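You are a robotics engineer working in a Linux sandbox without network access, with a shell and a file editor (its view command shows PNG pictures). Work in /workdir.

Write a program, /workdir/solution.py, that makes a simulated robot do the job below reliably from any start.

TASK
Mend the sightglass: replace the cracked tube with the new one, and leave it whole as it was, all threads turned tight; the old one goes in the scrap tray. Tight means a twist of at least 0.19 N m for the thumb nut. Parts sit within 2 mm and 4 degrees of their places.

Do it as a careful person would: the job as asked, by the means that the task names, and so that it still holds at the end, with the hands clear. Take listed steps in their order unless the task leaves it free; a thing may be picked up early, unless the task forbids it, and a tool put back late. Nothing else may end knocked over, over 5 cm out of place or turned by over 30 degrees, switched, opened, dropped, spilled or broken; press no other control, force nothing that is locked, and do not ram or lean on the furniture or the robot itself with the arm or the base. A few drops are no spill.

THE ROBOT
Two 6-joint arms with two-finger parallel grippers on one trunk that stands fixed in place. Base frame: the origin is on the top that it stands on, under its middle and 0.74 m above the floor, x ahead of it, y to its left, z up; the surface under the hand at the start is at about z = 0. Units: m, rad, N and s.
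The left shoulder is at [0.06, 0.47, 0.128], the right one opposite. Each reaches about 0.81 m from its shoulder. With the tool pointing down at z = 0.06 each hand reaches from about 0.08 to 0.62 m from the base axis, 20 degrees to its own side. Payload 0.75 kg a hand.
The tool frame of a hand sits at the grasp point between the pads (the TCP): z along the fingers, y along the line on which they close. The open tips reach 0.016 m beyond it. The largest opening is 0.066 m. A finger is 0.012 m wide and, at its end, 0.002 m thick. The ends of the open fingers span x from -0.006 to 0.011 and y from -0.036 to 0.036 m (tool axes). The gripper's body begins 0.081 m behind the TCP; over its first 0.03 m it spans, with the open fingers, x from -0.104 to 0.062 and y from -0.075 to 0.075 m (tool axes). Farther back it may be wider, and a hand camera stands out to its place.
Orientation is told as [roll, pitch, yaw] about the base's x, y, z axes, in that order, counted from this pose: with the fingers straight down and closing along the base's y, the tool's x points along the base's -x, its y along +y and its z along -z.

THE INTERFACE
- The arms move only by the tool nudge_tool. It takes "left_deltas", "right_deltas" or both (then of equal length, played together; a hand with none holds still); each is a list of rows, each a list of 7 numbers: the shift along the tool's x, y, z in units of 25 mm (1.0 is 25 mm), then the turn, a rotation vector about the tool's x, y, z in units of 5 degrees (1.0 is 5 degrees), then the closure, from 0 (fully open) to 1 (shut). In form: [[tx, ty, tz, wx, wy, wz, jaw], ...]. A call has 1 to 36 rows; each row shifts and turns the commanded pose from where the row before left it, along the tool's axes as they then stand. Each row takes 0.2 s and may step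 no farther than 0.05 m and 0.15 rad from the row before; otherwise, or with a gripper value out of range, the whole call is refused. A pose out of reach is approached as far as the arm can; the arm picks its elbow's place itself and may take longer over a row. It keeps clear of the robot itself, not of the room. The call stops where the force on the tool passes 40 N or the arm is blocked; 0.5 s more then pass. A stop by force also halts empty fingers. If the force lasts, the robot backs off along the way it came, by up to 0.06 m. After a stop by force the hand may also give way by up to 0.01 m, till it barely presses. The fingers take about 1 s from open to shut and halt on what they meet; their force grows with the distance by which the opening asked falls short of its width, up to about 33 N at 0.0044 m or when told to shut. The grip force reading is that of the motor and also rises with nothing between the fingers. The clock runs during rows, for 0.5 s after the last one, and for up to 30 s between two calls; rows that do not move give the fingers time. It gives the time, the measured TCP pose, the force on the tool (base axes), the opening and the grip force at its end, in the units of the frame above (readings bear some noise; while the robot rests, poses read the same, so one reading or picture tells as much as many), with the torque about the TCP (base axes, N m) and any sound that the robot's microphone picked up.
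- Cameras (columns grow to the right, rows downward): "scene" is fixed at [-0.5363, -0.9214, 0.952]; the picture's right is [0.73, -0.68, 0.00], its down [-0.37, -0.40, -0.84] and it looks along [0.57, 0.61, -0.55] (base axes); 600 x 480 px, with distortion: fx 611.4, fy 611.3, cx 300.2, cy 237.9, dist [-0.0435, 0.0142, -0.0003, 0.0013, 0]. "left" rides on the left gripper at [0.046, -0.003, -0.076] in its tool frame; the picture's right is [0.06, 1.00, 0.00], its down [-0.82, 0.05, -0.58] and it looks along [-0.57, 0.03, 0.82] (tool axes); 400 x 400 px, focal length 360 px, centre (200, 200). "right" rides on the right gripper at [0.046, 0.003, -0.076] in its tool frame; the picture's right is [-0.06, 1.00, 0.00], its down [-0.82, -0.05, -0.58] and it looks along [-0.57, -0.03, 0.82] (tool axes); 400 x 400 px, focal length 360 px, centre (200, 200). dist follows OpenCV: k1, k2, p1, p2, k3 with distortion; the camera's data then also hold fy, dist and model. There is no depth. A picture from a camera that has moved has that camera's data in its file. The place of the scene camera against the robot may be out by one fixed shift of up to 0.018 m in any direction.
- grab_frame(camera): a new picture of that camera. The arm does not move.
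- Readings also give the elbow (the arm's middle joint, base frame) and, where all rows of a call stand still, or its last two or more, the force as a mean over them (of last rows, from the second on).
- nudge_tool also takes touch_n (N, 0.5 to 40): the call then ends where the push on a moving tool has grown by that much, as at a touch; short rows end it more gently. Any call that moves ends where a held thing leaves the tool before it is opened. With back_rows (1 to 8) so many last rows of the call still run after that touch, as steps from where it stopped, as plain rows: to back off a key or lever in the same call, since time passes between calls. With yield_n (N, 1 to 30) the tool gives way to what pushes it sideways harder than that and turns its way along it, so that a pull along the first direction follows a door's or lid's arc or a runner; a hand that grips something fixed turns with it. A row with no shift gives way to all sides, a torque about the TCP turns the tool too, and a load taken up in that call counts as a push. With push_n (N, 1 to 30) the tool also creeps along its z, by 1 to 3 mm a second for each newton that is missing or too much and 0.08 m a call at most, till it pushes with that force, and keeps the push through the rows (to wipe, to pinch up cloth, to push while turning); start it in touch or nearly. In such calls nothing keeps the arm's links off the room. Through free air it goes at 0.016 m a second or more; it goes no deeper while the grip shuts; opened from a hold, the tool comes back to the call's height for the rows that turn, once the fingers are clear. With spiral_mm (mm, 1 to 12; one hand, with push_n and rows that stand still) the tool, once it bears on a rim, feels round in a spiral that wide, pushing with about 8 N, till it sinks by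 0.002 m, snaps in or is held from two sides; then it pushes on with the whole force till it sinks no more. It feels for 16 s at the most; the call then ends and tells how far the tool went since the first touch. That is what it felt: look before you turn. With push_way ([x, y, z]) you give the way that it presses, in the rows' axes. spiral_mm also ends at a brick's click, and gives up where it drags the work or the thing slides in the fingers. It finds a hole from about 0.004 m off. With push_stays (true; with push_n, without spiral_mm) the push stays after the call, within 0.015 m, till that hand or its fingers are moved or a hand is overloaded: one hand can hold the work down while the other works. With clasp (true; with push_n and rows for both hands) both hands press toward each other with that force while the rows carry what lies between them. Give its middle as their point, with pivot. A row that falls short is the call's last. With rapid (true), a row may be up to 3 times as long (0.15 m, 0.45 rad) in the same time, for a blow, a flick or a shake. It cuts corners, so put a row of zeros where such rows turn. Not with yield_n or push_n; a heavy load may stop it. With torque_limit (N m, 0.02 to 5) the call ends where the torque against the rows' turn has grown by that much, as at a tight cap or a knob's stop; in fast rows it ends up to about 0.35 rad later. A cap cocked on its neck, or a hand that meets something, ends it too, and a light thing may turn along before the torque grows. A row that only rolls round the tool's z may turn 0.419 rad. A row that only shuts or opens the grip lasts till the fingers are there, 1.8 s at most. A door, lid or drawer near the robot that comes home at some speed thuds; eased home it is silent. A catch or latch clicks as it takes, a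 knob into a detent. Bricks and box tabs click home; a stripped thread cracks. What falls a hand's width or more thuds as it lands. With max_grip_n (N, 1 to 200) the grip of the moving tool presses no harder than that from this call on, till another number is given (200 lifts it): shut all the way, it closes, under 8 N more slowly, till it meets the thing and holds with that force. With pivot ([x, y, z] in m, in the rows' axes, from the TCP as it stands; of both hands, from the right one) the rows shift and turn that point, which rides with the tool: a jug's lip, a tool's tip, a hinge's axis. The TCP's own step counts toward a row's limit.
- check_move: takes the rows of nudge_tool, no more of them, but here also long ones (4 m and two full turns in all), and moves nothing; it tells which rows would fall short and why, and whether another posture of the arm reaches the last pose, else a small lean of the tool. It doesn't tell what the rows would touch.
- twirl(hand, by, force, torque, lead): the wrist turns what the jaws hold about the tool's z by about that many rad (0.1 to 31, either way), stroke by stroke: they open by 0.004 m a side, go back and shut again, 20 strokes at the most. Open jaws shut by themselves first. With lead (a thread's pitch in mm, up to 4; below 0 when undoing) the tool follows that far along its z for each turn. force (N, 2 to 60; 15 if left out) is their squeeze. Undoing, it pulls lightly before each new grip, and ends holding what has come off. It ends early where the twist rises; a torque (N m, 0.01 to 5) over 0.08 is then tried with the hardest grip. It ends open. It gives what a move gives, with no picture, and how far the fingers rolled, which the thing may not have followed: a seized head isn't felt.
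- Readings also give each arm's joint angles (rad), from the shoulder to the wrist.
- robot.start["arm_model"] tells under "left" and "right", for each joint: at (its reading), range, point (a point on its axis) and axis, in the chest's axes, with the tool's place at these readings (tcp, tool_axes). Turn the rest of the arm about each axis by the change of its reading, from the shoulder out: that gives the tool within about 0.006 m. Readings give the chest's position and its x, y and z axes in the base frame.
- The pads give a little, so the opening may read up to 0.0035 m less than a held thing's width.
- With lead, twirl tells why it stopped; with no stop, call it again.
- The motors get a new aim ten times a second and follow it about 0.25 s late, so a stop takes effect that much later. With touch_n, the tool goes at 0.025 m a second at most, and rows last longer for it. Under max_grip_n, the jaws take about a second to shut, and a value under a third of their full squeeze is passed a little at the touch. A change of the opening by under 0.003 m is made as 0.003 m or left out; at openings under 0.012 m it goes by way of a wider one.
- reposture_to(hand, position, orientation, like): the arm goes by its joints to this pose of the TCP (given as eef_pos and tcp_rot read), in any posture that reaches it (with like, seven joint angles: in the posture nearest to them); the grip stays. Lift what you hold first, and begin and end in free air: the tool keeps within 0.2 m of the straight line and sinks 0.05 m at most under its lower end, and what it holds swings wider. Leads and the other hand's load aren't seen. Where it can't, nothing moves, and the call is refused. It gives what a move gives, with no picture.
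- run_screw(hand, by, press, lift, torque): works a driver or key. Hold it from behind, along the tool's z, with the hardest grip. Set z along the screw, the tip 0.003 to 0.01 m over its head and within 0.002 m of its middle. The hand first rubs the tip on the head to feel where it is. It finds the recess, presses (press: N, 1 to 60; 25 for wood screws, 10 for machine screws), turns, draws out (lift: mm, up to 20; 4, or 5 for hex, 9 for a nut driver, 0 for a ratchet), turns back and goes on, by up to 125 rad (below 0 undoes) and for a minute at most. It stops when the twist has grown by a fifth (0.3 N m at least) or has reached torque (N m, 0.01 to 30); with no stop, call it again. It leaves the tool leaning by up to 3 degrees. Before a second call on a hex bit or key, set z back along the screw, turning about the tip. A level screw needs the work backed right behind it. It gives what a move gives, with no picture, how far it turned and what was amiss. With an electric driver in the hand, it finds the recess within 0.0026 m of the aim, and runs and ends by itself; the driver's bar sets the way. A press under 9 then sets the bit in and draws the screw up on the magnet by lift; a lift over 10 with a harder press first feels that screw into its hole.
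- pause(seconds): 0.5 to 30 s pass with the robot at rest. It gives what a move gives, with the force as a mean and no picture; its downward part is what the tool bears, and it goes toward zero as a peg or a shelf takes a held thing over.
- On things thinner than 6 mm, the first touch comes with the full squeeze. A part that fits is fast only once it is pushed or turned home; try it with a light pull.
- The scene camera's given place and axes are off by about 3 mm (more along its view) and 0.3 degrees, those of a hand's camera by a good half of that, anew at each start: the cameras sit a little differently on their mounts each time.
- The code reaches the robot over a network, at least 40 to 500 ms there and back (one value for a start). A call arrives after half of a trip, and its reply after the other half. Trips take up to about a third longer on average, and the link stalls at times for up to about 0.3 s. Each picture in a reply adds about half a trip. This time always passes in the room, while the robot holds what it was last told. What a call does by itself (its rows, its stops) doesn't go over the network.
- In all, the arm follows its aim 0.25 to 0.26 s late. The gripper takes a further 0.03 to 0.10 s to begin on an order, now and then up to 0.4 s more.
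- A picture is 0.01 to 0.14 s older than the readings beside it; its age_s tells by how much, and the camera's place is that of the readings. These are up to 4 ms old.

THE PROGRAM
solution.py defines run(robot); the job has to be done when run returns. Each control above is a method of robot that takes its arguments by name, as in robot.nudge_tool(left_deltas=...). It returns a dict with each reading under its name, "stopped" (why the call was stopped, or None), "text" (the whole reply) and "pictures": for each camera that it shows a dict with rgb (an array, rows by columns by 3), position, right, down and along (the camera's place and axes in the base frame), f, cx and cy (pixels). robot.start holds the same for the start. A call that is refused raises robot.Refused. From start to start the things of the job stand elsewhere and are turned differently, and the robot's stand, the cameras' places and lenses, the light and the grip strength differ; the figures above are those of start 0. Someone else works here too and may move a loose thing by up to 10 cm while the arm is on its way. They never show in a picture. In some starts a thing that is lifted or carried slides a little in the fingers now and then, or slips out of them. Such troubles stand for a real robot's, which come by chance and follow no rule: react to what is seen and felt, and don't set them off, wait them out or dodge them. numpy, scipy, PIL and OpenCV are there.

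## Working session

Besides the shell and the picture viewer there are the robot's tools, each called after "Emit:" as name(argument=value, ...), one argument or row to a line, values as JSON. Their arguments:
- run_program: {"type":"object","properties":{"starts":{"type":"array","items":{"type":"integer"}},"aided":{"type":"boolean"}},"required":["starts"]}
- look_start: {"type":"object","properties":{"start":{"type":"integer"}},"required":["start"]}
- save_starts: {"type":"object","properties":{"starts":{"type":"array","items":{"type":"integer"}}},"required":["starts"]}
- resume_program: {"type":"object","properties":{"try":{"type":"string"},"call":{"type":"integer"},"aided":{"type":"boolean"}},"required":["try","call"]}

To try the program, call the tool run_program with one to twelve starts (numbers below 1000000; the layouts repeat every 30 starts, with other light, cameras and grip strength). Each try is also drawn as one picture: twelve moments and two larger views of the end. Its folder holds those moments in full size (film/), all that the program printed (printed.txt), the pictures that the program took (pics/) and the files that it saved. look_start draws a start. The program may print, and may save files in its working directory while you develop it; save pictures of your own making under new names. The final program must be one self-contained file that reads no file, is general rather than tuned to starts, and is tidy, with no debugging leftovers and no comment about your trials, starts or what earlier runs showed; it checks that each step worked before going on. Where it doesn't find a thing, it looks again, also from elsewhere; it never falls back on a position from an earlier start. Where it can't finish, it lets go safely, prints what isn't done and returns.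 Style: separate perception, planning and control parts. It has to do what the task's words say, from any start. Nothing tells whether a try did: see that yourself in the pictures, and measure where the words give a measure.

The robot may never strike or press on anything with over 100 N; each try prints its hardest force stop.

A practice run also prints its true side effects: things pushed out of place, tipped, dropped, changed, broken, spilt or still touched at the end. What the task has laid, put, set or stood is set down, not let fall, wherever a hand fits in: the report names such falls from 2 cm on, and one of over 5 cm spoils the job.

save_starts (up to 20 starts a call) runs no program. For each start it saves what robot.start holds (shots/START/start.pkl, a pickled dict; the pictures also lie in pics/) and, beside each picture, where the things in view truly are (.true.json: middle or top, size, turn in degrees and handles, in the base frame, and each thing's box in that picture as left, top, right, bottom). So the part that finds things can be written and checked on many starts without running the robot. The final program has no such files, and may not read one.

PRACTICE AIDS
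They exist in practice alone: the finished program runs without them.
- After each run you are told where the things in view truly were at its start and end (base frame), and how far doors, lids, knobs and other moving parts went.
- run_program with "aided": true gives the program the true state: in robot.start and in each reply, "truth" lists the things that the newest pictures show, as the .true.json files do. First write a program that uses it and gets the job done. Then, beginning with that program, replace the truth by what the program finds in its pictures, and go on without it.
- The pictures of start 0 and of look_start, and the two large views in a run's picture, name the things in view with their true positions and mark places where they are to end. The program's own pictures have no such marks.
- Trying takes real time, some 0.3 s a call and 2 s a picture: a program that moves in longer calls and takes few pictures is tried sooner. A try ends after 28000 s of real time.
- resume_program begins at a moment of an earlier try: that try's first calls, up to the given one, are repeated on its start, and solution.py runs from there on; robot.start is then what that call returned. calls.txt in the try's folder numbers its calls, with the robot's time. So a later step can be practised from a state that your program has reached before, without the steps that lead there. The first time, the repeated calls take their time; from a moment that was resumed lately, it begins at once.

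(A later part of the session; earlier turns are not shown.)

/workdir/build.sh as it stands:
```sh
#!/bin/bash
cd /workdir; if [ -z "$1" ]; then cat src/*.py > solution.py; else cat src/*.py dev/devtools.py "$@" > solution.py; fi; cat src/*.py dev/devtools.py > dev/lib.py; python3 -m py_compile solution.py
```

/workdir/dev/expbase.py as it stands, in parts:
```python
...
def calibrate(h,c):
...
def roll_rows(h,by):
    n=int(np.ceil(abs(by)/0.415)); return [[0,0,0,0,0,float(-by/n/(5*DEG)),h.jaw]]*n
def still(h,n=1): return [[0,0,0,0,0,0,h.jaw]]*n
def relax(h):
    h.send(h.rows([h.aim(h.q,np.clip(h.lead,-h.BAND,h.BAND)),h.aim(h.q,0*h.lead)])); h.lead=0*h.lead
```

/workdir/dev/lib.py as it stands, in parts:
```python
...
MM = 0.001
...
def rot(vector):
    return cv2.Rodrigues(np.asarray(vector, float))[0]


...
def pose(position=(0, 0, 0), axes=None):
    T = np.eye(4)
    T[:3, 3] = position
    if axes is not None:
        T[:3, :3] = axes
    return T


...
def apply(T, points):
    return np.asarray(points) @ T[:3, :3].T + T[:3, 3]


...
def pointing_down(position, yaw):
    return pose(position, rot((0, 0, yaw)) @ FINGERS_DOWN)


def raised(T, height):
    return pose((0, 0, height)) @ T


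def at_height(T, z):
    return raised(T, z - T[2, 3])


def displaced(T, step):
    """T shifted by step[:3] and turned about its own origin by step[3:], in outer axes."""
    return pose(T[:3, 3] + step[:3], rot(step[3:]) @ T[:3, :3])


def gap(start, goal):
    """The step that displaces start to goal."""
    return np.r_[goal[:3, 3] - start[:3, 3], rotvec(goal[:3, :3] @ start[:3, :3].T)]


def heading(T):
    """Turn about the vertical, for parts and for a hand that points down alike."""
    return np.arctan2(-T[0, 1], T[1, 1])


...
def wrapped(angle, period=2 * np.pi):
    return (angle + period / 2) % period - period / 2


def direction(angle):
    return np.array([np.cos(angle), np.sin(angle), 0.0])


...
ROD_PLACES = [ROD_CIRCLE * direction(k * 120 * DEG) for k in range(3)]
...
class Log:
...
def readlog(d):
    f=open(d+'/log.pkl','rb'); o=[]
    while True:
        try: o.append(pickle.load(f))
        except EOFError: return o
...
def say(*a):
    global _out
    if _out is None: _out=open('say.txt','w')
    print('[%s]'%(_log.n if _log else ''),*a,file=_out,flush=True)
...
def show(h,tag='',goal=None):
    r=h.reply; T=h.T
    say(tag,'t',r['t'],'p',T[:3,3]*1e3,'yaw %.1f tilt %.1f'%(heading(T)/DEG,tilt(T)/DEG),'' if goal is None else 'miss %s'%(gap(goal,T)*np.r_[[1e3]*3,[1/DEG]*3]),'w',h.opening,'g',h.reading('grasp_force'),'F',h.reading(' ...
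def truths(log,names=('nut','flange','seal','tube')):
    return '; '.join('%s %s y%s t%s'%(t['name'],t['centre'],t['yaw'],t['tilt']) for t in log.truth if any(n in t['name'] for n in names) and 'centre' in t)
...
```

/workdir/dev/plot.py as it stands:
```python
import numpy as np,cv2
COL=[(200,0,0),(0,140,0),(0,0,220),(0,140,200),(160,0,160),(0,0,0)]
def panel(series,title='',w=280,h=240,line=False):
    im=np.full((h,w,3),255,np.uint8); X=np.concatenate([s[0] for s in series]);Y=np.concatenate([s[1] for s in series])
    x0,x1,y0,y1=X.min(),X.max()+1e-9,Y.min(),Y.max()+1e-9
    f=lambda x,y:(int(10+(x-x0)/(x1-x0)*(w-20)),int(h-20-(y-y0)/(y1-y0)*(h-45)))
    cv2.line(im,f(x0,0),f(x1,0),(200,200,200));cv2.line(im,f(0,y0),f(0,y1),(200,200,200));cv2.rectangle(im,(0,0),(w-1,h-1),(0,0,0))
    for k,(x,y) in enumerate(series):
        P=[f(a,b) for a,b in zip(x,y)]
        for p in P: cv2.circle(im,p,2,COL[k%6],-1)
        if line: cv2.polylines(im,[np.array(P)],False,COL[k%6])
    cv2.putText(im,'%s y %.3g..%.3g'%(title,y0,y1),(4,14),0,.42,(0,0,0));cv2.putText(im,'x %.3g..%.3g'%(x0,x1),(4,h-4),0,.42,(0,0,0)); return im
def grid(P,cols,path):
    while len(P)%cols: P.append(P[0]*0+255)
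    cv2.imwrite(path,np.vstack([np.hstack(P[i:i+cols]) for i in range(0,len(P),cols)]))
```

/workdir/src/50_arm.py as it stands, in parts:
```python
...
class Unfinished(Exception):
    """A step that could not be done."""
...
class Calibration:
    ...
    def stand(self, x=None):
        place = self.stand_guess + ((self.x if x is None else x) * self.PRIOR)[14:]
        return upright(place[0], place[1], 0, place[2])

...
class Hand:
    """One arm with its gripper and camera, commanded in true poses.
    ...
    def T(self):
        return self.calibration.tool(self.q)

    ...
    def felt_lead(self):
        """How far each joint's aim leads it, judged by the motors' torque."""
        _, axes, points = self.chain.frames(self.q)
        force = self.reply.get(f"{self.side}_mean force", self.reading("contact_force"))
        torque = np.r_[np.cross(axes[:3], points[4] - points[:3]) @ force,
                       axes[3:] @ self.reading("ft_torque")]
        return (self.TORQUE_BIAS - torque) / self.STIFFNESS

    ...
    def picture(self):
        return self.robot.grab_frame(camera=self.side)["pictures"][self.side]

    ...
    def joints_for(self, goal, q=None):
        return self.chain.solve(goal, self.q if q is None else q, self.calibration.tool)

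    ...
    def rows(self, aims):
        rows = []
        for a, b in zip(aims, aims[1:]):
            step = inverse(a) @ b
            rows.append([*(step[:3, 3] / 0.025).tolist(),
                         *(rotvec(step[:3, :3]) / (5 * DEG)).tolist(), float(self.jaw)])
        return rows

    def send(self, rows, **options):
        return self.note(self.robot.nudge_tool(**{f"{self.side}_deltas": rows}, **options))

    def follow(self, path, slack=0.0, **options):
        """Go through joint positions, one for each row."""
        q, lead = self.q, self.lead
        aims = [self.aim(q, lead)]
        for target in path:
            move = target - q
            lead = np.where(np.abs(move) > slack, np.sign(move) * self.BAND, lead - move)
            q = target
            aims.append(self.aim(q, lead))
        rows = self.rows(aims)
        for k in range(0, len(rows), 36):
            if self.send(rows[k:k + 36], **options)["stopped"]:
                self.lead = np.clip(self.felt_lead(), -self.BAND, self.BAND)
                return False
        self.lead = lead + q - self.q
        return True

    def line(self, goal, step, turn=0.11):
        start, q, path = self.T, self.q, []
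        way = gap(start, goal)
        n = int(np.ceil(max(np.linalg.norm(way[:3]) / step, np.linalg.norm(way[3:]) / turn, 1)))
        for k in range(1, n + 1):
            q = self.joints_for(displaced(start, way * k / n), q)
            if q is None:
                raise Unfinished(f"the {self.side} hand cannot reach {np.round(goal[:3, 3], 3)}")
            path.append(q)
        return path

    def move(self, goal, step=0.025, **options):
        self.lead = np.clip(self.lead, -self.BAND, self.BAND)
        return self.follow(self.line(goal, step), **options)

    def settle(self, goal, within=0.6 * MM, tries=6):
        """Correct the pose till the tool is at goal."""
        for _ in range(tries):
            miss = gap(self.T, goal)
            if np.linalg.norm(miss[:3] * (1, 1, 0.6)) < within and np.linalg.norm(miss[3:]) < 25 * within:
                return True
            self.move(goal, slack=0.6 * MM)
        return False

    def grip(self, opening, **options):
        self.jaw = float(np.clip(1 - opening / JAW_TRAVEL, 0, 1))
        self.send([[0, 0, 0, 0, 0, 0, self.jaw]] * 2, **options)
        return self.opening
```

Emit:
run_program(
  starts=[2,0],
  aided=true,
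)

```text
start 2: the program ran to its end; ended at 141 s after 146 calls; force stops 0; side effects: none; picture: runs/009_start2/film.png
truly, at the start (base frame, m): new tube middle [0.177, 0.252, 0.038], turned 138.0 degrees; top flange middle [0.17, 0.11, 0.152], turned -90.0 degrees; thumb nut middle [0.214, 0.11, 0.164], turned -90.0 degrees; thumb nut middle [0.148, 0.148, 0.164], turned -90.0 degrees; thumb nut middle [0.148, 0.072, 0.164], turned -90.0 degrees; cracked tube middle [0.17, 0.11, 0.099], turned -90.0 degrees; scrap tray top [0.119, -0.193, 0.004], turned -103.0 degrees; leaflet middle [0.454, 0.189, 0.133], turned -87.0 degrees
truly, at the end (base frame, m): new tube middle [0.177, 0.252, 0.038], turned 138.0 degrees; top flange middle [0.17, 0.11, 0.152], turned -90.0 degrees; thumb nut middle [0.214, 0.11, 0.164], turned -90.0 degrees; thumb nut middle [0.148, 0.148, 0.164], turned -90.0 degrees; thumb nut middle [0.148, 0.072, 0.164], turned -90.0 degrees; cracked tube middle [0.17, 0.11, 0.099], turned -90.0 degrees; scrap tray top [0.119, -0.193, 0.004], turned -103.0 degrees; leaflet middle [0.454, 0.189, 0.133], turned -87.0 degrees

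start 0: the program ran to its end; ended at 140 s after 146 calls; force stops 0; side effects: none; picture: runs/009_start0/film.png
truly, at the start (base frame, m): rubber seal middle [0.22, 0.11, 0.063], turned -90.0 degrees; new tube middle [0.271, 0.253, 0.038], turned 127.0 degrees; top flange middle [0.22, 0.11, 0.152], turned -90.0 degrees; thumb nut middle [0.264, 0.11, 0.164], turned -90.0 degrees; thumb nut middle [0.198, 0.148, 0.164], turned -90.0 degrees; thumb nut middle [0.198, 0.072, 0.164], turned -90.0 degrees; cracked tube middle [0.22, 0.11, 0.099], turned -90.0 degrees; scrap tray top [0.143, -0.185, 0.004], turned -78.0 degrees; leaflet middle [0.513, 0.299, 0.133], turned -92.0 degrees
truly, at the end (base frame, m): rubber seal middle [0.22, 0.11, 0.063], turned -90.0 degrees; new tube middle [0.271, 0.253, 0.038], turned 127.0 degrees; top flange middle [0.22, 0.11, 0.152], turned -90.0 degrees; thumb nut middle [0.264, 0.11, 0.164], turned -90.0 degrees; thumb nut middle [0.198, 0.148, 0.164], turned -90.0 degrees; thumb nut middle [0.198, 0.072, 0.164], turned -90.0 degrees; cracked tube middle [0.22, 0.11, 0.099], turned -90.0 degrees; scrap tray top [0.143, -0.185, 0.004], turned -78.0 degrees; can bell middle [-0.05, 0.09, 0.015], turned -77.0 degrees
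```

```bash
cd /workdir; cat > /tmp/a.py <<'EOF'
import sys,pickle; sys.path.insert(0,'dev')
from plot import *
P=[]
for r in ('009_start2','009_start0'):
    D=pickle.load(open(f'runs/{r}/fr.pkl','rb'))
    A=np.array([d[0] for d in D])*1e3;Q=np.array([d[1] for d in D])*1e3;F=np.array([d[2] for d in D])*1e3
    for j in range(5): P.append(panel([(np.arange(len(A)),A[:,j]-Q[:,j])],f'j{j+1} aim-q',w=330,line=True))
    for j in range(5): P.append(panel([(A[:89,j]-A[0,j],Q[:89,j]-Q[0,j])],f'j{j+1} q vs aim',w=330,line=True))
grid(P,5,'/tmp/m.png')
EOF
python3 /tmp/a.py
```

```text
(no output)
```

View /tmp/m.png

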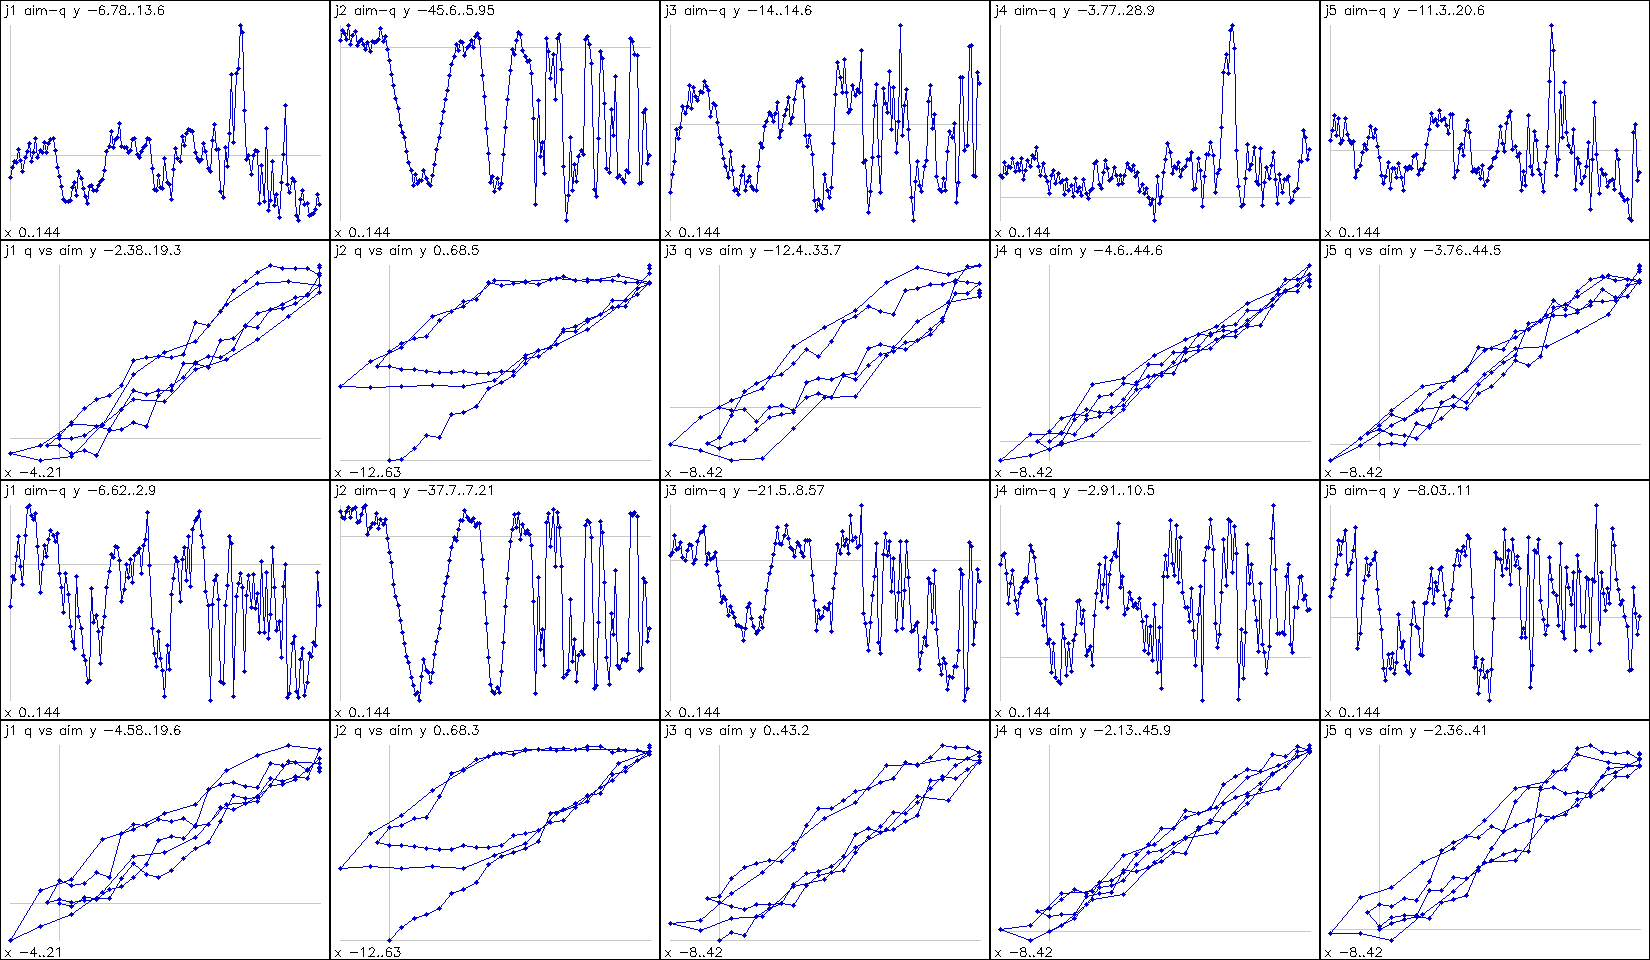

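```bash
cd /workdir; cat > /tmp/a.py <<'EOF'
import sys,pickle; sys.path.insert(0,'dev')
from lib import *
for r in ('009_start2','009_start0'):
    D=pickle.load(open(f'runs/{r}/fr.pkl','rb')); L=readlog('runs/'+r)
    A=np.array([d[0] for d in D])*1e3;Q=np.array([d[1] for d in D])*1e3;F=np.array([d[2] for d in D])*1e3
    for k in list(range(22,30))+list(range(85,89))+list(range(129,139)): print(k,'da',A[k]-A[k-1],'dq',Q[k]-Q[k-1],'lead',(A[k]-Q[k])[:5],'felt',F[k][:5],np.array(L[k+2][2]['left_eef_pos'])*1e3)
    print('felt-lead std',np.std((F-(A-Q))[:89],0),np.std(np.diff((F-(A-Q))[:89],axis=0),0)/1.41)
EOF
python3 /tmp/a.py
```

```text
22 da [-1. -3. -2. -2. -2. -2.] dq [ 0.74  0.53  0.44 -1.16  0.86  0.52] lead [-1.26 -0.53  0.37  2.65  0.64] felt [ 3.44 16.43  1.47  0.02  7.42] [151.  110.8 214. ]
23 da [-1. -3. -2. -2. -2. -2.] dq [-0.    0.01  0.32 -0.   -0.33 -0.01] lead [-2.26 -3.53 -1.96  0.65 -1.03] felt [ 4.27 15.2   7.41 -5.7  -7.21] [151.  110.8 213.9]
24 da [-1. -3. -2. -2. -2. -2.] dq [-0.02  0.69 -0.99 -5.09  0.94  1.42] lead [-3.24 -7.22 -2.96  3.75 -3.97] felt [ 0.88  9.46 -0.1  -7.23 -5.91] [152.  111.  213.9]
25 da [-1. -3. -2. -2. -2. -2.] dq [ 0.4  -0.15  0.06 -2.69 -0.68  0.14] lead [ -4.63 -10.07  -5.02   4.44  -5.28] felt [-0.22  3.22 -3.09 -4.4  -7.07] [152.4 111.  213.9]
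26 da [-1. -3. -2. -2. -2. -2.] dq [-0.81  0.35 -0.8   0.02 -3.08 -1.66] lead [ -4.82 -13.43  -6.22   2.42  -4.2 ] felt [-3.33  5.17 -7.15  2.2  -2.36] [152.9 110.3 213.9]
27 da [-1. -3. -2. -2. -2. -2.] dq [-1.01 -0.3  -0.48 -3.63 -4.29 -5.14] lead [ -4.81 -16.13  -7.74   4.04  -1.92] felt [-1.97  4.98 -5.72 -6.19 -4.3 ] [154.2 109.7 214. ]
28 da [-1. -3. -2. -2. -2. -2.] dq [-1.04  1.42 -5.76 -0.49  2.2  -2.86] lead [ -4.77 -20.55  -3.98   2.53  -6.12] felt [ 1.3   3.04 -4.95 -4.22 -7.31] [154.9 109.  215.1]
29 da [-1. -3. -2. -2. -2. -2.] dq [-2.35 -1.19  0.72 -2.33 -5.19 -2.37] lead [ -3.43 -22.36  -6.71   2.86  -2.92] felt [-3.97 -2.02 -1.13  2.75 -7.34] [156.4 108.6 215.2]
85 da [2.5 7.5 5.  5.  5.  5. ] dq [ 2.63 11.54  1.59  3.95 11.14  3.87] lead [ 2.45 -0.68  5.68  4.64  0.22] felt [ 3.38 16.02  2.66 -0.64  7.32] [152.1 110.6 213.8]
86 da [0. 0. 0. 0. 0. 0.] dq [ 2.14  1.61  1.43 -0.47 -0.41  1.86] lead [ 0.31 -2.29  4.25  5.11  0.62] felt [ 2.48 16.74  2.49  1.63  4.94] [151.4 110.5 212.8]
87 da [0. 0. 0. 0. 0. 0.] dq [ 0.7   1.3  -0.93 -1.31  1.49 -0.51] lead [-0.39 -3.59  5.18  6.42 -0.86] felt [ 1.76 16.95  2.39  0.85  5.11] [151.4 110.5 212.6]
88 da [0. 0. 0. 0. 0. 0.] dq [ 0.24 -0.09  0.45  0.04 -0.37  0.23] lead [-0.63 -3.51  4.73  6.39 -0.49] felt [ 2.26 15.94  1.97 -0.46  4.98] [151.3 110.5 212.5]
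129 da [-14.08 -27.18 -42.63 -13.84  -0.24  30.71] dq [ -5.82  -0.38 -48.33  -9.67   1.66  34.7 ] lead [ -3.11 -34.34  -3.94  -1.09  -5.84] felt [ -5.13 -19.25 -12.59  -6.49   4.01] [142.1  82.2 248.2]
130 da [0. 0. 0. 0. 0. 0.] dq [ 0.76 -0.52 -2.92 -4.94 -0.79  3.13] lead [ -3.87 -33.81  -1.02   3.85  -5.04] felt [ -1.15 -18.43  -9.35  -5.69   2.95] [142.9  81.8 249.2]
131 da [-12.21 -11.15 -56.66 -33.1  110.23  41.65] dq [-13.67 -10.   -55.8  -30.12 109.87  38.76] lead [ -2.41 -34.96  -1.88   0.88  -4.69] felt [  3.4  -17.71  -3.01  -4.04  -2.83] [150.4  98.4 269.5]
132 da [0. 0. 0. 0. 0. 0.] dq [ 0.37  0.68 -1.98 -2.19  1.57  0.96] lead [ -2.77 -35.64   0.1    3.07  -6.26] felt [ -2.09 -19.2   -1.56  -7.13  -6.43] [150.7  98.4 269.8]
133 da [-15.63 -80.24 -39.02  -0.87   1.39 -29.77] dq [-12.08 -83.48 -27.45  -0.74  -4.88 -20.71] lead [ -6.32 -32.4  -11.47   2.94   0.01] felt [ -1.9  -17.34  -9.75  -4.8    6.25] [152.9 108.1 309.5]
134 da [0. 0. 0. 0. 0. 0.] dq [ 0.46  0.71 -2.94 -0.59  1.38  0.36] lead [ -6.78 -33.12  -8.53   3.53  -1.38] felt [ -1.58 -22.32 -11.84  -4.29   5.14] [152.9 107.9 310.1]
135 da [-25.73  85.34  18.07 -14.98  -8.83 -21.18] dq [-27.88  49.89   2.6  -10.63  -3.26 -27.99] lead [-4.63  2.33  6.94 -0.83 -6.95] felt [-4.78 24.23 13.59 -3.82 -5.53] [167.6 102.7 290.4]
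136 da [0. 0. 0. 0. 0. 0.] dq [-0.9   0.8  -0.03 -0.34  0.58  1.05] lead [-3.73  1.54  6.97 -0.49 -7.53] felt [-1.19 18.81  9.22 -3.36 -3.13] [168.  102.8 290.1]
137 da [-58.72   6.94 -42.82 -40.11 -25.61  29.29] dq [-57.32  10.42 -31.96 -41.55 -25.09  28.73] lead [-5.13 -1.95 -3.89  0.96 -8.05] felt [-2.89 25.1  -6.35 -6.04 -7.06] [200.3 102.3 295.8]
138 da [0. 0. 0. 0. 0. 0.] dq [-0.1   0.18 -0.88 -0.57 -0.13 -0.24] lead [-5.03 -2.13 -3.01  1.53 -7.93] felt [-3.02 22.96 -6.18 -5.44 -6.96] [200.5 102.2 296. ]
felt-lead std [3.01 3.88 3.96 4.16 4.26 3.65] [3.   3.08 3.6  4.56 4.21 3.25]
22 da [-1. -3. -2. -2. -2. -2.] dq [-1.43  1.3   1.05  1.01  1.64 -0.57] lead [ 1.53 -0.52 -1.76  1.    2.74] felt [-0.49  9.52  2.24 -5.24  0.56] [152.3 114.6 209. ]
23 da [-1. -3. -2. -2. -2. -2.] dq [ 0.96  0.2   0.03 -2.26 -0.12 -0.27] lead [-0.43 -3.72 -3.78  1.26  0.86] felt [-2.47 13.81 -5.19 -6.71  8.1 ] [152.4 114.6 208.9]
24 da [-1. -3. -2. -2. -2. -2.] dq [-0.29 -0.72  0.62  0.27  0.04  1.72] lead [-1.13 -6.01 -6.4  -1.01 -1.18] felt [-4.   17.91 -0.67 -3.69 -3.97] [152.4 114.8 209. ]
25 da [-1. -3. -2. -2. -2. -2.] dq [ 0.2   2.13 -2.8  -3.97  1.75 -0.21] lead [ -2.33 -11.13  -5.6    0.96  -4.93] felt [-0.7   8.47 -8.68 -2.02 -3.22] [153.2 114.6 209. ]
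26 da [-1. -3. -2. -2. -2. -2.] dq [-2.91 -0.23 -1.63  0.32 -0.77 -2.67] lead [ -0.42 -13.9   -5.97  -1.36  -6.16] felt [-3.05 10.79 -3.37  2.26 -6.55] [154.3 114.4 209.5]
27 da [-1. -3. -2. -2. -2. -2.] dq [ 0.07 -1.04  0.5  -1.74 -4.58 -6.8 ] lead [ -1.49 -15.86  -8.47  -1.62  -3.59] felt [-5.08  6.5  -1.8  -6.19 -7.53] [154.8 113.8 209.6]
28 da [-1. -3. -2. -2. -2. -2.] dq [ 0.54  0.54 -3.45 -1.84 -0.62  0.59] lead [ -3.03 -19.4   -7.02  -1.78  -4.97] felt [ -9.36  -5.76 -11.4   -6.9   -3.2 ] [155.2 113.  210.3]
29 da [-1. -3. -2. -2. -2. -2.] dq [-0.28 -0.16 -1.   -6.07 -3.52 -0.6 ] lead [ -3.74 -22.24  -8.02   2.29  -3.45] felt [-1.91 -4.84 -2.49 -4.4  -7.04] [156.7 112.5 210.5]
85 da [2.5 7.5 5.  5.  5.  5. ] dq [-0.31  4.23  8.9   8.79  0.62  6.53] lead [1.72 2.63 3.02 4.47 7.67] felt [ 4.26 13.34  6.51  3.09  6.9 ] [152.6 113.5 209.7]
86 da [0. 0. 0. 0. 0. 0.] dq [-0.43  2.01 -0.56  1.02  2.55 -0.53] lead [2.15 0.62 3.58 3.44 5.12] felt [ 0.44 13.34  6.37  3.93  7.64] [152.5 113.7 209.2]
87 da [0. 0. 0. 0. 0. 0.] dq [-0.13 -0.63  1.51 -0.03 -0.87 -0.17] lead [2.29 1.26 2.07 3.47 5.99] felt [ 1.17 13.75  6.43  5.29  7.76] [152.5 113.9 209. ]
88 da [0. 0. 0. 0. 0. 0.] dq [-0.31  0.78 -0.17  0.94  1.14 -0.31] lead [2.6  0.47 2.24 2.53 4.85] felt [-1.4  15.35  6.51  6.18  7.33] [152.4 114.  208.8]
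129 da [-14.08 -27.18 -42.63 -13.84  -0.24  30.71] dq [ -7.56  -5.21 -38.64  -9.45  -2.35  28.99] lead [ -6.5  -29.84 -19.9    1.67   2.88] felt [ -6.24 -16.69  -8.6   -2.53  -4.14] [141.8  86.6 240.3]
130 da [0. 0. 0. 0. 0. 0.] dq [-0.18  0.53 -2.03  0.01  1.52 -0.07] lead [ -6.32 -30.37 -17.87   1.67   1.37] felt [ -3.08 -20.09  -9.73  -4.25  -2.59] [141.9  86.5 240.7]
131 da [-12.21 -11.15 -56.66 -33.1  110.23  41.65] dq [-14.65 -13.16 -56.55 -33.16 102.9   42.78] lead [ -3.88 -28.36 -17.98   1.73   8.7 ] felt [ -2.53 -19.82 -12.31  -4.62   8.05] [150.7 101.7 262.6]
132 da [0. 0. 0. 0. 0. 0.] dq [-0.37 -0.06 -1.61  0.1   1.6   1.71] lead [ -3.51 -28.31 -16.37   1.63   7.1 ] felt [ -3.9  -20.64 -12.96  -3.35   8.19] [150.8 101.8 263.1]
133 da [-15.63 -80.24 -39.02  -0.87   1.39 -29.77] dq [-12.92 -79.99 -39.09  -4.84   4.69 -24.66] lead [ -6.22 -28.56 -16.3    5.6    3.8 ] felt [  0.64 -13.21  -4.09  -1.87   0.92] [154.3 110.9 304.6]
134 da [0. 0. 0. 0. 0. 0.] dq [ 0.27 -1.61 -2.38 -0.79  0.98 -0.93] lead [ -6.49 -26.95 -13.92   6.39   2.82] felt [ -2.04 -18.24  -3.07  -1.44  -3.75] [154.3 111.1 305.9]
135 da [-25.73  85.34  18.07 -14.98  -8.83 -21.18] dq [-27.58  53.13   5.47  -9.51  -7.3  -22.45] lead [-4.65  5.26 -1.33  0.92  1.3 ] felt [-4.79 17.71 10.35 -6.82 -6.89] [168.8 105.2 284.3]
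136 da [0. 0. 0. 0. 0. 0.] dq [-0.54  0.41  0.83  0.55 -0.39 -0.43] lead [-4.11  4.85 -2.16  0.36  1.69] felt [-2.01 22.98 12.72 -4.65 -7.81] [168.9 105.2 283.9]
137 da [-58.72   6.94 -42.82 -40.11 -25.61  29.29] dq [-56.42   6.37 -23.47 -43.21 -24.03  25.57] lead [ -6.41   5.42 -21.51   3.47   0.11] felt [-1.92 21.11 -6.81 -5.27 -8.64] [200.4 106.5 288.6]
138 da [0. 0. 0. 0. 0. 0.] dq [-0.65  0.89 -1.84  0.03  0.94 -0.66] lead [ -5.77   4.52 -19.67   3.44  -0.82] felt [-1.81 21.58 -7.41 -6.19 -7.06] [200.7 106.4 288.8]
felt-lead std [3.28 4.62 3.99 3.83 4.04 3.59] [3.2  3.69 3.83 3.35 4.03 3.23]
```

```bash
cd /workdir; python3 - <<'EOF'
s=open('src/50_arm.py').read()
s=s.replace('''    def follow(self, path, slack=0.0, **options):''','''    def still(self, count):
        return [[0, 0, 0, 0, 0, 0, self.jaw]] * count

    def follow(self, path, slack=0.0, rest=0, **options):''')
s=s.replace('''        rows = self.rows(aims)
''','''        rows = self.rows(aims) + self.still(rest)
''')
s=s.replace("self.move(goal, slack=0.6 * MM)","self.move(goal, slack=1.5 * MM, rest=4)")
open('src/50_arm.py','w').write(s)
EOF
cat >> dev/expbase.py <<'EOF'
def orbit(h,c,views):
    for yaw,z,back in views:
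        h.move(pointing_down(np.r_[c[:2],z]-back*direction(yaw),yaw),rest=2); h.picture(); say('pic',yaw,z,back)
def unscrew(h,n):
    h.grip(0.036)
    G=pointing_down(n+(0,0,0.1885),-1.05)
    h.move(raised(G,0.03)); 
    G=G@pose(axes=rot((0,0,h.q[5]+2.85)))
    h.send(roll_rows(h,-2.85-h.q[5]))
    h.move(raised(G,0.012),rest=3); h.settle(raised(G,0.012)); h.move(G,step=0.004,rest=3); h.settle(G,0.0008); relax(h); show(h,'down',G)
    for i in range(12):
        h.jaw=1.; h.send(still(h)+roll_rows(h,5.7)+still(h)); show(h,'turned',G)
        if i>=5:
            T0=h.T; h.lead=np.clip(h.felt_lead(),-h.BAND,h.BAND); h.move(raised(T0,0.003),rest=2); show(h,'pull',T0)
            if h.T[2,3]-T0[2,3]>0.0015: break
            relax(h)
        h.jaw=1-0.036/0.066; h.send(still(h)+roll_rows(h,-5.7)); show(h,'back',G)
        if np.linalg.norm(gap(h.T,G)[:3]*(1,1,.5))>0.001: h.settle(G,0.001); relax(h)
    h.move(raised(h.T,0.025),step=0.008,rest=2); h.picture(); show(h,'up'); say(truths(h.robot,['nut']))
    return T0[2,3]-0.152
def lower(h,G,above=0.006,below=0.004,touch=5):
    h.move(raised(G,above+0.01)); h.move(raised(G,above),step=0.004,rest=2); show(h,'above',G)
    h.move(raised(G,-below),step=0.001,touch_n=touch); show(h,'touch',G)
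def at(x,y,z,yaw): return pointing_down((x,y,z),yaw)
EOF
cat > dev/exp4.py <<'EOF'
def run(robot):
    global _log
    robot=_log=Log(robot,REPLAY); t0=time.time()
    h=Hand(robot,'left')
    calibrate(h,[t for t in robot.truth if t['name']=='top flange'][0]['centre'])
    S=h.calibration.stand()
    spots=[(0.05,0.25),(0.06,0.30),(0.10,0.33)]
    for k in range(3):
        d=unscrew(h,apply(S,ROD_PLACES[k]))
        h.move(at_height(h.T,0.25)); G=at(*spots[k],d,-1.57)
        h.move(at_height(G,0.25)); lower(h,G); h.picture(); h.grip(0.04); h.move(raised(h.T,0.04),step=0.01); h.picture(); say(truths(robot,['nut']))
        h.move(at_height(h.T,0.25))
    h.grip(0.066)
    orbit(h,S[:3,3],((-0.6,.25,.035),(-1.6,.22,.02),(-2.4,.24,.03)))
    G=at(*S[:2,3],0.172,-1.05)
    h.move(raised(G,0.03),rest=2); h.settle(raised(G,0.03)); h.move(G,step=0.005,rest=3); h.settle(G); relax(h); h.picture(); show(h,'down',G)
    h.grip(0); show(h,'grip',G); h.picture()
    for z in (0.004,0.012,0.03,0.07):
        h.move(raised(G,z),step=0.003,rest=2); show(h,'lift',G); h.picture(); say(truths(robot,['flange','seal','cracked']))
    h.robot.grab_frame(camera='scene')
REPLAY=None
EOF
./build.sh dev/expbase.py dev/exp4.py
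```

```text
(no output)
```

Emit:
run_program(
  starts=[2],
  aided=true,
)

```text
start 2: the program crashed; ended at 113 s after 56 calls; force stops 0; side effects: sg nut is still touched; picture: runs/010_start2/film.png
truly, at the start (base frame, m): new tube middle [0.177, 0.252, 0.038], turned 138.0 degrees; top flange middle [0.17, 0.11, 0.152], turned -90.0 degrees; thumb nut middle [0.214, 0.11, 0.164], turned -90.0 degrees; thumb nut middle [0.148, 0.148, 0.164], turned -90.0 degrees; thumb nut middle [0.148, 0.072, 0.164], turned -90.0 degrees; cracked tube middle [0.17, 0.11, 0.099], turned -90.0 degrees; scrap tray top [0.119, -0.193, 0.004], turned -103.0 degrees; leaflet middle [0.454, 0.189, 0.133], turned -87.0 degrees
truly, at the end (base frame, m): new tube middle [0.177, 0.252, 0.038], turned 138.0 degrees; rubber seal middle [0.17, 0.11, 0.134], turned -90.0 degrees; top flange middle [0.17, 0.11, 0.152], turned -90.0 degrees; thumb nut middle [0.214, 0.113, 0.231], turned 32.0 degrees; thumb nut middle [0.148, 0.148, 0.164], turned -90.0 degrees; thumb nut middle [0.148, 0.072, 0.164], turned -90.0 degrees; cracked tube middle [0.17, 0.11, 0.099], turned -90.0 degrees; scrap tray top [0.119, -0.193, 0.004], turned -103.0 degrees; leaflet middle [0.454, 0.189, 0.133], turned -87.0 degrees; can bell middle [-0.1, 0.09, 0.015], turned -77.0 degrees; scrap tray middle [0.119, -0.193, 0.02], turned -103.0 degrees
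Traceback (most recent call last):
  File "solution.py", line 799, in run
    h.move(at_height(G,0.25)); lower(h,G); h.picture(); h.grip(0.04); h.move(raised(h.T,0.04),step=0.01); h.picture(); say(truths(robot,['nut']))
    ~~~~~~^^^^^^^^^^^^^^^^^^^
  File "solution.py", line 676, in move
    return self.follow(self.line(goal, step), **options)
                       ~~~~~~~~~^^^^^^^^^^^^
  File "solution.py", line 670, in line
    raise Unfinished(f"the {self.side} hand cannot reach {np.round(goal[:3, 3], 3)}")
<run_path>.Unfinished: the left hand cannot reach [0.05 0.25 0.25]
```

```bash
cd /workdir; python3 - <<'EOF'
s=open('src/50_arm.py').read()
old=s[s.index("    def line(self"):s.index("    def move(self")]
new='''    def bearing(self, T):
        return np.arctan2(*(T[:2, 3] - self.chain.points[0, :2])[::-1])

    def roll_at(self, T):
        """About where the last joint stands with the hand at T."""
        return wrapped(heading(T) - self.bearing(T))

    def line(self, goal, step, turn=0.11):
        """Joint positions along a straight line, turning the way that the wrist allows."""
        start, q, path = self.T, self.q, []
        spin = self.roll_at(goal) - self.roll_at(start) + self.bearing(goal) - self.bearing(start)
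        way = gap(start, displaced(goal, np.r_[0, 0, 0, 0, 0, -spin]))
        angle = np.hypot(spin, np.linalg.norm(way[3:]))
        n = int(np.ceil(max(np.linalg.norm(way[:3]) / step, angle / turn, 1)))
        for f in np.arange(1, n + 1) / n:
            T = displaced(displaced(start, way * f), np.r_[0, 0, 0, 0, 0, spin * f])
            q = self.joints_for(T, q)
            if q is None:
                raise Unfinished(f"the {self.side} hand cannot reach {np.round(goal[:3, 3], 3)}")
            path.append(q)
        return path

'''
s=s.replace(old,new)
open('src/50_arm.py','w').write(s)
EOF
sed -i "s/^REPLAY=None/REPLAY=('010_start2',56)/" dev/exp4.py; ./build.sh dev/expbase.py dev/exp4.py; cut -c1-220 runs/010_start2/say.txt | tail -22
```

```text
[8] cal 0.74904570402862 [ 0.73  0.33 -0.31 -0.59  2.22 -2.46] [ 0.4   0.2  -0.21 -0.52  1.17 -2.03]
[10] cal 0.7548335439594114 [-0.29  0.32  0.04  2.78 -1.02  0.56] [-0.11  0.1  -0.01  1.17 -0.36  0.46]
[12] cal 0.7390529281323232 [ 0.69  0.69  0.3  -2.96  3.09 -5.21] [ 0.56  0.53  0.25 -2.5   2.87 -4.27]
[12] cal [ -0.67  -5.29  -1.26  35.03  28.09 -62.35  -2.44   0.23  -0.25  -0.36  -0.3    0.72  -2.47   0.42  -9.83  -2.38   1.43]
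[30] down t 46.5 p [204.82 108.01 189.02] yaw 125.0 tilt 0.4 miss [ 0.66  0.33  0.52  0.44 -0.08 -0.06] w 0.036 g 0.1 F [1.0, -4.3, 1.8] T [0.16, 0.08, 0.03]  
[31] turned t 50.5 p [204.64 107.55 189.92] yaw 91.3 tilt 0.2 miss [  0.48  -0.13   1.42   0.24   0.01 -33.77] w 0.0245 g 33.3 F [-0.1, -0.4, 1.1] T [0.08, -0.01, -0.07]  
[32] back t 54.4 p [204.71 107.61 190.11] yaw 125.6 tilt 0.1 miss [ 0.55 -0.07  1.61  0.14 -0.05  0.57] w 0.0353 g 0.1 F [1.6, -2.2, 0.9] T [0.2, 0.06, -0.01]  
[33] turned t 58.5 p [204.45 107.17 190.59] yaw 90.9 tilt 0.2 miss [  0.28  -0.52   2.09   0.05  -0.19 -34.11] w 0.0241 g 33.1 F [1.2, -2.9, 4.9] T [0.24, 0.16, -0.02]  
[34] back t 62.4 p [204.61 107.71 190.41] yaw 125.7 tilt 0.0 miss [0.44 0.03 1.91 0.02 0.   0.68] w 0.0364 g 0.1 F [-0.3, 2.1, -2.4] T [-0.23, -0.06, -0.03]  
[37] turned t 68.8 p [204.56 108.04 188.1 ] yaw 90.1 tilt 0.2 miss [  0.4    0.36  -0.4    0.13  -0.15 -34.95] w 0.0245 g 32.4 F [0.8, -2.8, 2.8] T [0.23, 0.06, -0.07]  
[38] back t 72.6 p [204.73 108.6  187.9 ] yaw 124.5 tilt 0.2 miss [ 0.57  0.92 -0.6   0.21 -0.1  -0.56] w 0.0353 g 0.1 F [-1.2, 3.2, -2.4] T [-0.24, -0.11, -0.05]  
[41] turned t 79.0 p [204.56 107.06 189.37] yaw 90.4 tilt 0.3 miss [  0.4   -0.62   0.87  -0.03  -0.34 -34.61] w 0.0245 g 33.3 F [1.9, -4.9, 4.9] T [0.39, -0.02, -0.03]  
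[42] back t 82.8 p [204.04 106.92 188.48] yaw 125.0 tilt 0.3 miss [-0.13 -0.76 -0.02 -0.26 -0.13 -0.05] w 0.0353 g 0.1 F [-1.7, 2.9, -2.1] T [-0.2, -0.07, 0.01]  
[43] turned t 87.0 p [204.55 108.05 189.49] yaw 90.4 tilt 0.2 miss [  0.39   0.36   0.99   0.08  -0.17 -34.68] w 0.0245 g 33.4 F [-0.2, -0.3, -0.9] T [0.0, -0.35, 0.0]  
[44] back t 90.8 p [203.63 107.63 188.89] yaw 125.1 tilt 0.1 miss [-0.53 -0.06  0.39 -0.09 -0.06  0.01] w 0.0353 g 0.2 F [-1.0, 3.0, -2.1] T [-0.23, -0.07, 0.0]  
[45] turned t 95.0 p [204.46 107.56 190.07] yaw 90.6 tilt 0.4 miss [  0.29  -0.12   1.57  -0.08  -0.36 -34.49] w 0.0245 g 32.7 F [-0.2, -2.0, 2.2] T [0.25, -0.13, -0.02]  
[46] pull t 96.2 p [204.26 107.47 190.16] yaw 90.5 tilt 0.4 miss [-0.2  -0.09  0.1   0.12 -0.05 -0.06] w 0.0245 g 33.7 F [1.1, 1.6, -23.6] T [-0.41, -0.06, 0.03]  
[48] back t 101.0 p [202.93 107.28 192.56] yaw 124.4 tilt 0.3 miss [-1.23 -0.4   4.06 -0.01 -0.27 -0.64] w 0.0353 g 0.0 F [2.8, -4.5, 1.3] T [0.15, 0.15, 0.04]  
[52] turned t 109.0 p [204.15 107.58 190.27] yaw 91.7 tilt 0.3 miss [ -0.02  -0.1    1.77   0.08  -0.31 -33.36] w 0.0245 g 32.9 F [-0.3, 2.7, -0.7] T [0.06, 0.02, -0.03]  
[53] pull t 110.2 p [203.73 108.21 195.53] yaw 91.3 tilt 0.6 miss [-0.42  0.63  5.25 -0.41 -0.14 -0.41] w 0.0245 g 32.6 F [1.5, -2.0, -6.2] T [-0.28, -0.18, -0.01]  
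[55] up t 112.0 p [204.51 109.7  223.8 ] yaw 91.1 tilt 1.0  w 0.0245 g 32.8 F [-0.3, -1.0, -5.5] T [-0.18, -0.16, 0.05]  
[55] thumb nut [0.214, 0.112, 0.204] y32.0 t1; thumb nut [0.148, 0.148, 0.164] y-90.0 t0; thumb nut [0.148, 0.072, 0.164] y-90.0 t0
```

Emit:
resume_program(
  try="010_start2",
  call=56,
  aided=true,
)

```text
start 2: the program ran to its end; ended at 385 s after 134 calls; force stops 0; side effects: sg flange is still touched; picture: runs/011_start2/film.png
truly, at the start (base frame, m): new tube middle [0.177, 0.252, 0.038], turned 138.0 degrees; top flange middle [0.17, 0.11, 0.152], turned -90.0 degrees; thumb nut middle [0.214, 0.11, 0.164], turned -90.0 degrees; thumb nut middle [0.148, 0.148, 0.164], turned -90.0 degrees; thumb nut middle [0.148, 0.072, 0.164], turned -90.0 degrees; cracked tube middle [0.17, 0.11, 0.099], turned -90.0 degrees; scrap tray top [0.119, -0.193, 0.004], turned -103.0 degrees; leaflet middle [0.454, 0.189, 0.133], turned -87.0 degrees
truly, at the end (base frame, m): rubber seal middle [0.17, 0.11, 0.063], turned -90.0 degrees; new tube middle [0.177, 0.252, 0.038], turned 138.0 degrees; rubber seal middle [0.17, 0.11, 0.134], turned -90.0 degrees; top flange middle [0.169, 0.11, 0.223], turned -90.0 degrees; thumb nut middle [0.058, 0.253, 0.018], turned -150.0 degrees; thumb nut middle [0.066, 0.302, 0.018], turned -142.0 degrees; thumb nut middle [0.106, 0.331, 0.018], turned -139.0 degrees; cracked tube middle [0.17, 0.11, 0.099], turned -90.0 degrees; scrap tray top [0.119, -0.193, 0.004], turned -103.0 degrees; leaflet middle [0.454, 0.189, 0.133], turned -87.0 degrees; can bell middle [-0.1, 0.09, 0.015], turned -77.0 degrees; scrap tray middle [0.119, -0.193, 0.02], turned -103.0 degrees
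```

```bash
cd /workdir; grep -v -E "turned|back|cal" runs/011_start2/say.txt | cut -c1-250; ls runs/011_start2/pics/*.png
```

```text
[0] mount 0.8503299721820148 [-0.26 -0.41 -1.79 -0.76 -1.58 -1.61]
[30] down t 46.5 p [204.82 108.01 189.02] yaw 125.0 tilt 0.4 miss [ 0.66  0.33  0.52  0.44 -0.08 -0.06] w 0.036 g 0.1 F [1.0, -4.3, 1.8] T [0.16, 0.08, 0.03]  
[46] pull t 96.2 p [204.26 107.47 190.16] yaw 90.5 tilt 0.4 miss [-0.2  -0.09  0.1   0.12 -0.05 -0.06] w 0.0245 g 33.7 F [1.1, 1.6, -23.6] T [-0.41, -0.06, 0.03]  
[53] pull t 110.2 p [203.73 108.21 195.53] yaw 91.3 tilt 0.6 miss [-0.42  0.63  5.25 -0.41 -0.14 -0.41] w 0.0245 g 32.6 F [1.5, -2.0, -6.2] T [-0.28, -0.18, -0.01]  
[55] up t 112.0 p [204.51 109.7  223.8 ] yaw 91.1 tilt 1.0  w 0.0245 g 32.8 F [-0.3, -1.0, -5.5] T [-0.18, -0.16, 0.05]  
[55] thumb nut [0.214, 0.112, 0.204] y32.0 t1; thumb nut [0.148, 0.148, 0.164] y-90.0 t0; thumb nut [0.148, 0.072, 0.164] y-90.0 t0
[59] above t 126.1 p [ 50.04 249.24  43.99] yaw -90.1 tilt 0.1 miss [ 0.04 -0.76  5.71 -0.06 -0.04 -0.18] w 0.0245 g 32.8 F [1.1, -0.9, 4.5] T [0.22, -0.04, -0.05]  
[60] touch t 128.4 p [ 50.49 251.35  37.54] yaw -89.9 tilt 0.6 miss [ 0.49  1.35 -0.73  0.55  0.14  0.02] w 0.0245 g 33.1 F [1.3, 2.2, -1.2] T [-0.27, 0.03, 0.01] stopped in row 9 (left hand): the force on the tool changed by as much as was asked; th
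[64] thumb nut [0.058, 0.253, 0.018] y-150.0 t0; thumb nut [0.148, 0.148, 0.164] y-90.0 t0; thumb nut [0.148, 0.072, 0.164] y-90.0 t0
[72] down t 144.2 p [138.4  146.   187.57] yaw 117.3 tilt 0.1 miss [ 0.29  0.31 -0.93  0.04  0.07  0.39] w 0.0353 g 0.1 F [0.6, -1.8, -0.5] T [-0.08, -0.09, 0.0]  
[84] pull t 189.3 p [138.7  145.93 190.7 ] yaw 83.5 tilt 0.5 miss [-0.2  -0.09  0.11  0.12 -0.01 -0.  ] w 0.0245 g 33.2 F [2.0, 1.6, -27.1] T [-0.45, -0.29, -0.03]  
[90] pull t 201.5 p [137.89 145.54 192.37] yaw 82.2 tilt 0.2 miss [-0.61  0.12  2.12  0.13  0.11  0.09] w 0.0241 g 32.6 F [2.5, -2.4, -7.3] T [-0.29, -0.15, 0.0]  
[92] up t 203.3 p [136.5  145.88 218.39] yaw 81.7 tilt 0.2  w 0.0241 g 32.6 F [0.5, -0.4, -6.3] T [-0.27, 0.01, 0.0]  
[92] thumb nut [0.058, 0.253, 0.018] y-150.0 t0; thumb nut [0.146, 0.148, 0.199] y30.0 t0; thumb nut [0.148, 0.072, 0.164] y-90.0 t0
[96] above t 214.6 p [ 59.16 300.56  43.64] yaw -90.3 tilt 0.2 miss [-0.84  0.56  5.39  0.23 -0.04 -0.35] w 0.0241 g 32.8 F [1.0, 0.4, 5.8] T [0.26, -0.04, -0.03]  
[97] touch t 216.9 p [ 59.28 301.82  37.64] yaw -90.1 tilt 0.4 miss [-0.72  1.82 -0.61  0.41 -0.07 -0.19] w 0.0241 g 33.4 F [0.1, 1.1, -1.0] T [-0.31, 0.04, 0.0] stopped in row 9 (left hand): the force on the tool changed by as much as was asked; the
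[101] thumb nut [0.058, 0.253, 0.018] y-150.0 t0; thumb nut [0.066, 0.302, 0.018] y-142.0 t0; thumb nut [0.148, 0.072, 0.164] y-90.0 t0
[120] down t 251.3 p [137.39  70.18 190.34] yaw 114.3 tilt 0.2 miss [-0.83  0.7   1.84  0.15  0.09 -0.01] w 0.0364 g 0.0 F [0.0, 1.4, -2.5] T [-0.18, -0.06, -0.02]  
[141] pull t 308.1 p [137.97  69.85 189.55] yaw 80.8 tilt 0.2 miss [-0.4   0.01  0.1   0.11 -0.07  0.05] w 0.0241 g 32.7 F [1.6, -3.1, -25.6] T [-0.49, -0.07, -0.06]  
[149] pull t 323.8 p [137.19  68.61 192.17] yaw 81.0 tilt 0.5 miss [-1.2  -0.25  3.29  0.12 -0.13  0.15] w 0.0245 g 32.2 F [0.1, 1.8, -5.4] T [-0.29, 0.03, -0.04]  
[151] up t 325.6 p [135.24  68.97 216.81] yaw 80.8 tilt 0.2  w 0.0245 g 32.9 F [-0.3, 0.8, -6.8] T [-0.24, 0.04, 0.02]  
[151] thumb nut [0.058, 0.253, 0.018] y-150.0 t0; thumb nut [0.066, 0.302, 0.018] y-142.0 t0; thumb nut [0.146, 0.073, 0.198] y32.0 t0
[155] above t 336.8 p [ 98.23 330.69  41.52] yaw -89.8 tilt 0.2 miss [-1.77  0.69  4.64  0.11  0.18  0.12] w 0.0245 g 33.0 F [0.6, -0.1, 5.1] T [0.21, 0.11, 0.02]  
[156] touch t 338.6 p [ 98.84 331.6   36.51] yaw -90.2 tilt 0.3 miss [-1.16  1.6  -0.37  0.34  0.04 -0.23] w 0.0245 g 33.0 F [1.4, -1.3, 1.4] T [-0.36, 0.0, 0.01] stopped in row 6 (left hand): the force on the tool changed by as much as was asked; th
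[160] thumb nut [0.058, 0.253, 0.018] y-150.0 t0; thumb nut [0.066, 0.302, 0.018] y-142.0 t0; thumb nut [0.106, 0.331, 0.018] y-139.0 t0
[164] pic -0.6 0.25 0.035
[166] pic -1.6 0.22 0.02
[168] pic -2.4 0.24 0.03
[179] down t 372.2 p [160.78 107.17 172.17] yaw -60.6 tilt 0.3 miss [ 0.61 -0.45  0.17  0.34  0.04 -0.42] w 0.0655 g 0.1 F [0.1, -1.3, 0.3] T [0.11, 0.13, 0.0]  
[180] grip t 374.3 p [160.78 107.27 172.16] yaw -60.6 tilt 0.4 miss [ 0.61 -0.35  0.16  0.37 -0.01 -0.42] w 0.0483 g 32.7 F [-2.2, 6.1, -0.4] T [-0.2, -0.16, -0.01]  
[182] lift t 375.8 p [159.58 106.98 172.59] yaw -60.2 tilt 0.4 miss [-0.58 -0.64  0.59  0.39  0.2  -0.03] w 0.0483 g 32.5 F [2.6, -2.4, -1.9] T [-0.26, -0.09, -0.05]  
[183] rubber seal [0.17, 0.11, 0.134] y-90.0 t180; top flange [0.169, 0.11, 0.153] y-90.0 t0; cracked tube [0.17, 0.11, 0.099] y-90.0 t0
[184] lift t 377.7 p [159.83 108.01 180.9 ] yaw -60.4 tilt 0.7 miss [-0.34  0.39  8.9   0.63  0.24 -0.2 ] w 0.0483 g 33.4 F [-0.2, -1.9, -11.4] T [-0.27, -0.05, 0.03]  
[185] rubber seal [0.17, 0.11, 0.134] y-90.0 t180; top flange [0.17, 0.111, 0.161] y-90.0 t0; cracked tube [0.17, 0.11, 0.099] y-90.0 t0
[186] lift t 380.5 p [160.55 108.92 201.42] yaw -60.1 tilt 0.2 miss [ 0.38  1.3  29.42  0.15 -0.14  0.04] w 0.0483 g 33.2 F [-0.4, -0.8, -9.8] T [-0.22, -0.06, -0.03]  
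[187] rubber seal [0.17, 0.11, 0.134] y-90.0 t180; top flange [0.171, 0.112, 0.182] y-90.0 t1; cracked tube [0.17, 0.11, 0.099] y-90.0 t0
[188] lift t 384.4 p [158.56 107.3  243.04] yaw -60.5 tilt 0.2 miss [-1.61 -0.32 71.04 -0.16  0.01 -0.36] w 0.0483 g 33.2 F [-2.0, 9.5, -10.9] T [-0.23, -0.03, -0.02]  
[189] rubber seal [0.17, 0.11, 0.134] y-90.0 t180; top flange [0.169, 0.11, 0.223] y-90.0 t1; cracked tube [0.17, 0.11, 0.099] y-90.0 t0
runs/011_start2/pics/080_left.png
runs/011_start2/pics/083_left.png
runs/011_start2/pics/118_left.png
runs/011_start2/pics/125_left.png
runs/011_start2/pics/128_left.png
runs/011_start2/pics/185_left.png
runs/011_start2/pics/192_left.png
runs/011_start2/pics/195_left.png
runs/011_start2/pics/199_left.png
runs/011_start2/pics/201_left.png
runs/011_start2/pics/204_left.png
runs/011_start2/pics/215_left.png
runs/011_start2/pics/218_left.png
runs/011_start2/pics/220_left.png
runs/011_start2/pics/222_left.png
runs/011_start2/pics/224_left.png
runs/011_start2/pics/226_left.png
runs/011_start2/pics/227_scene.png
```

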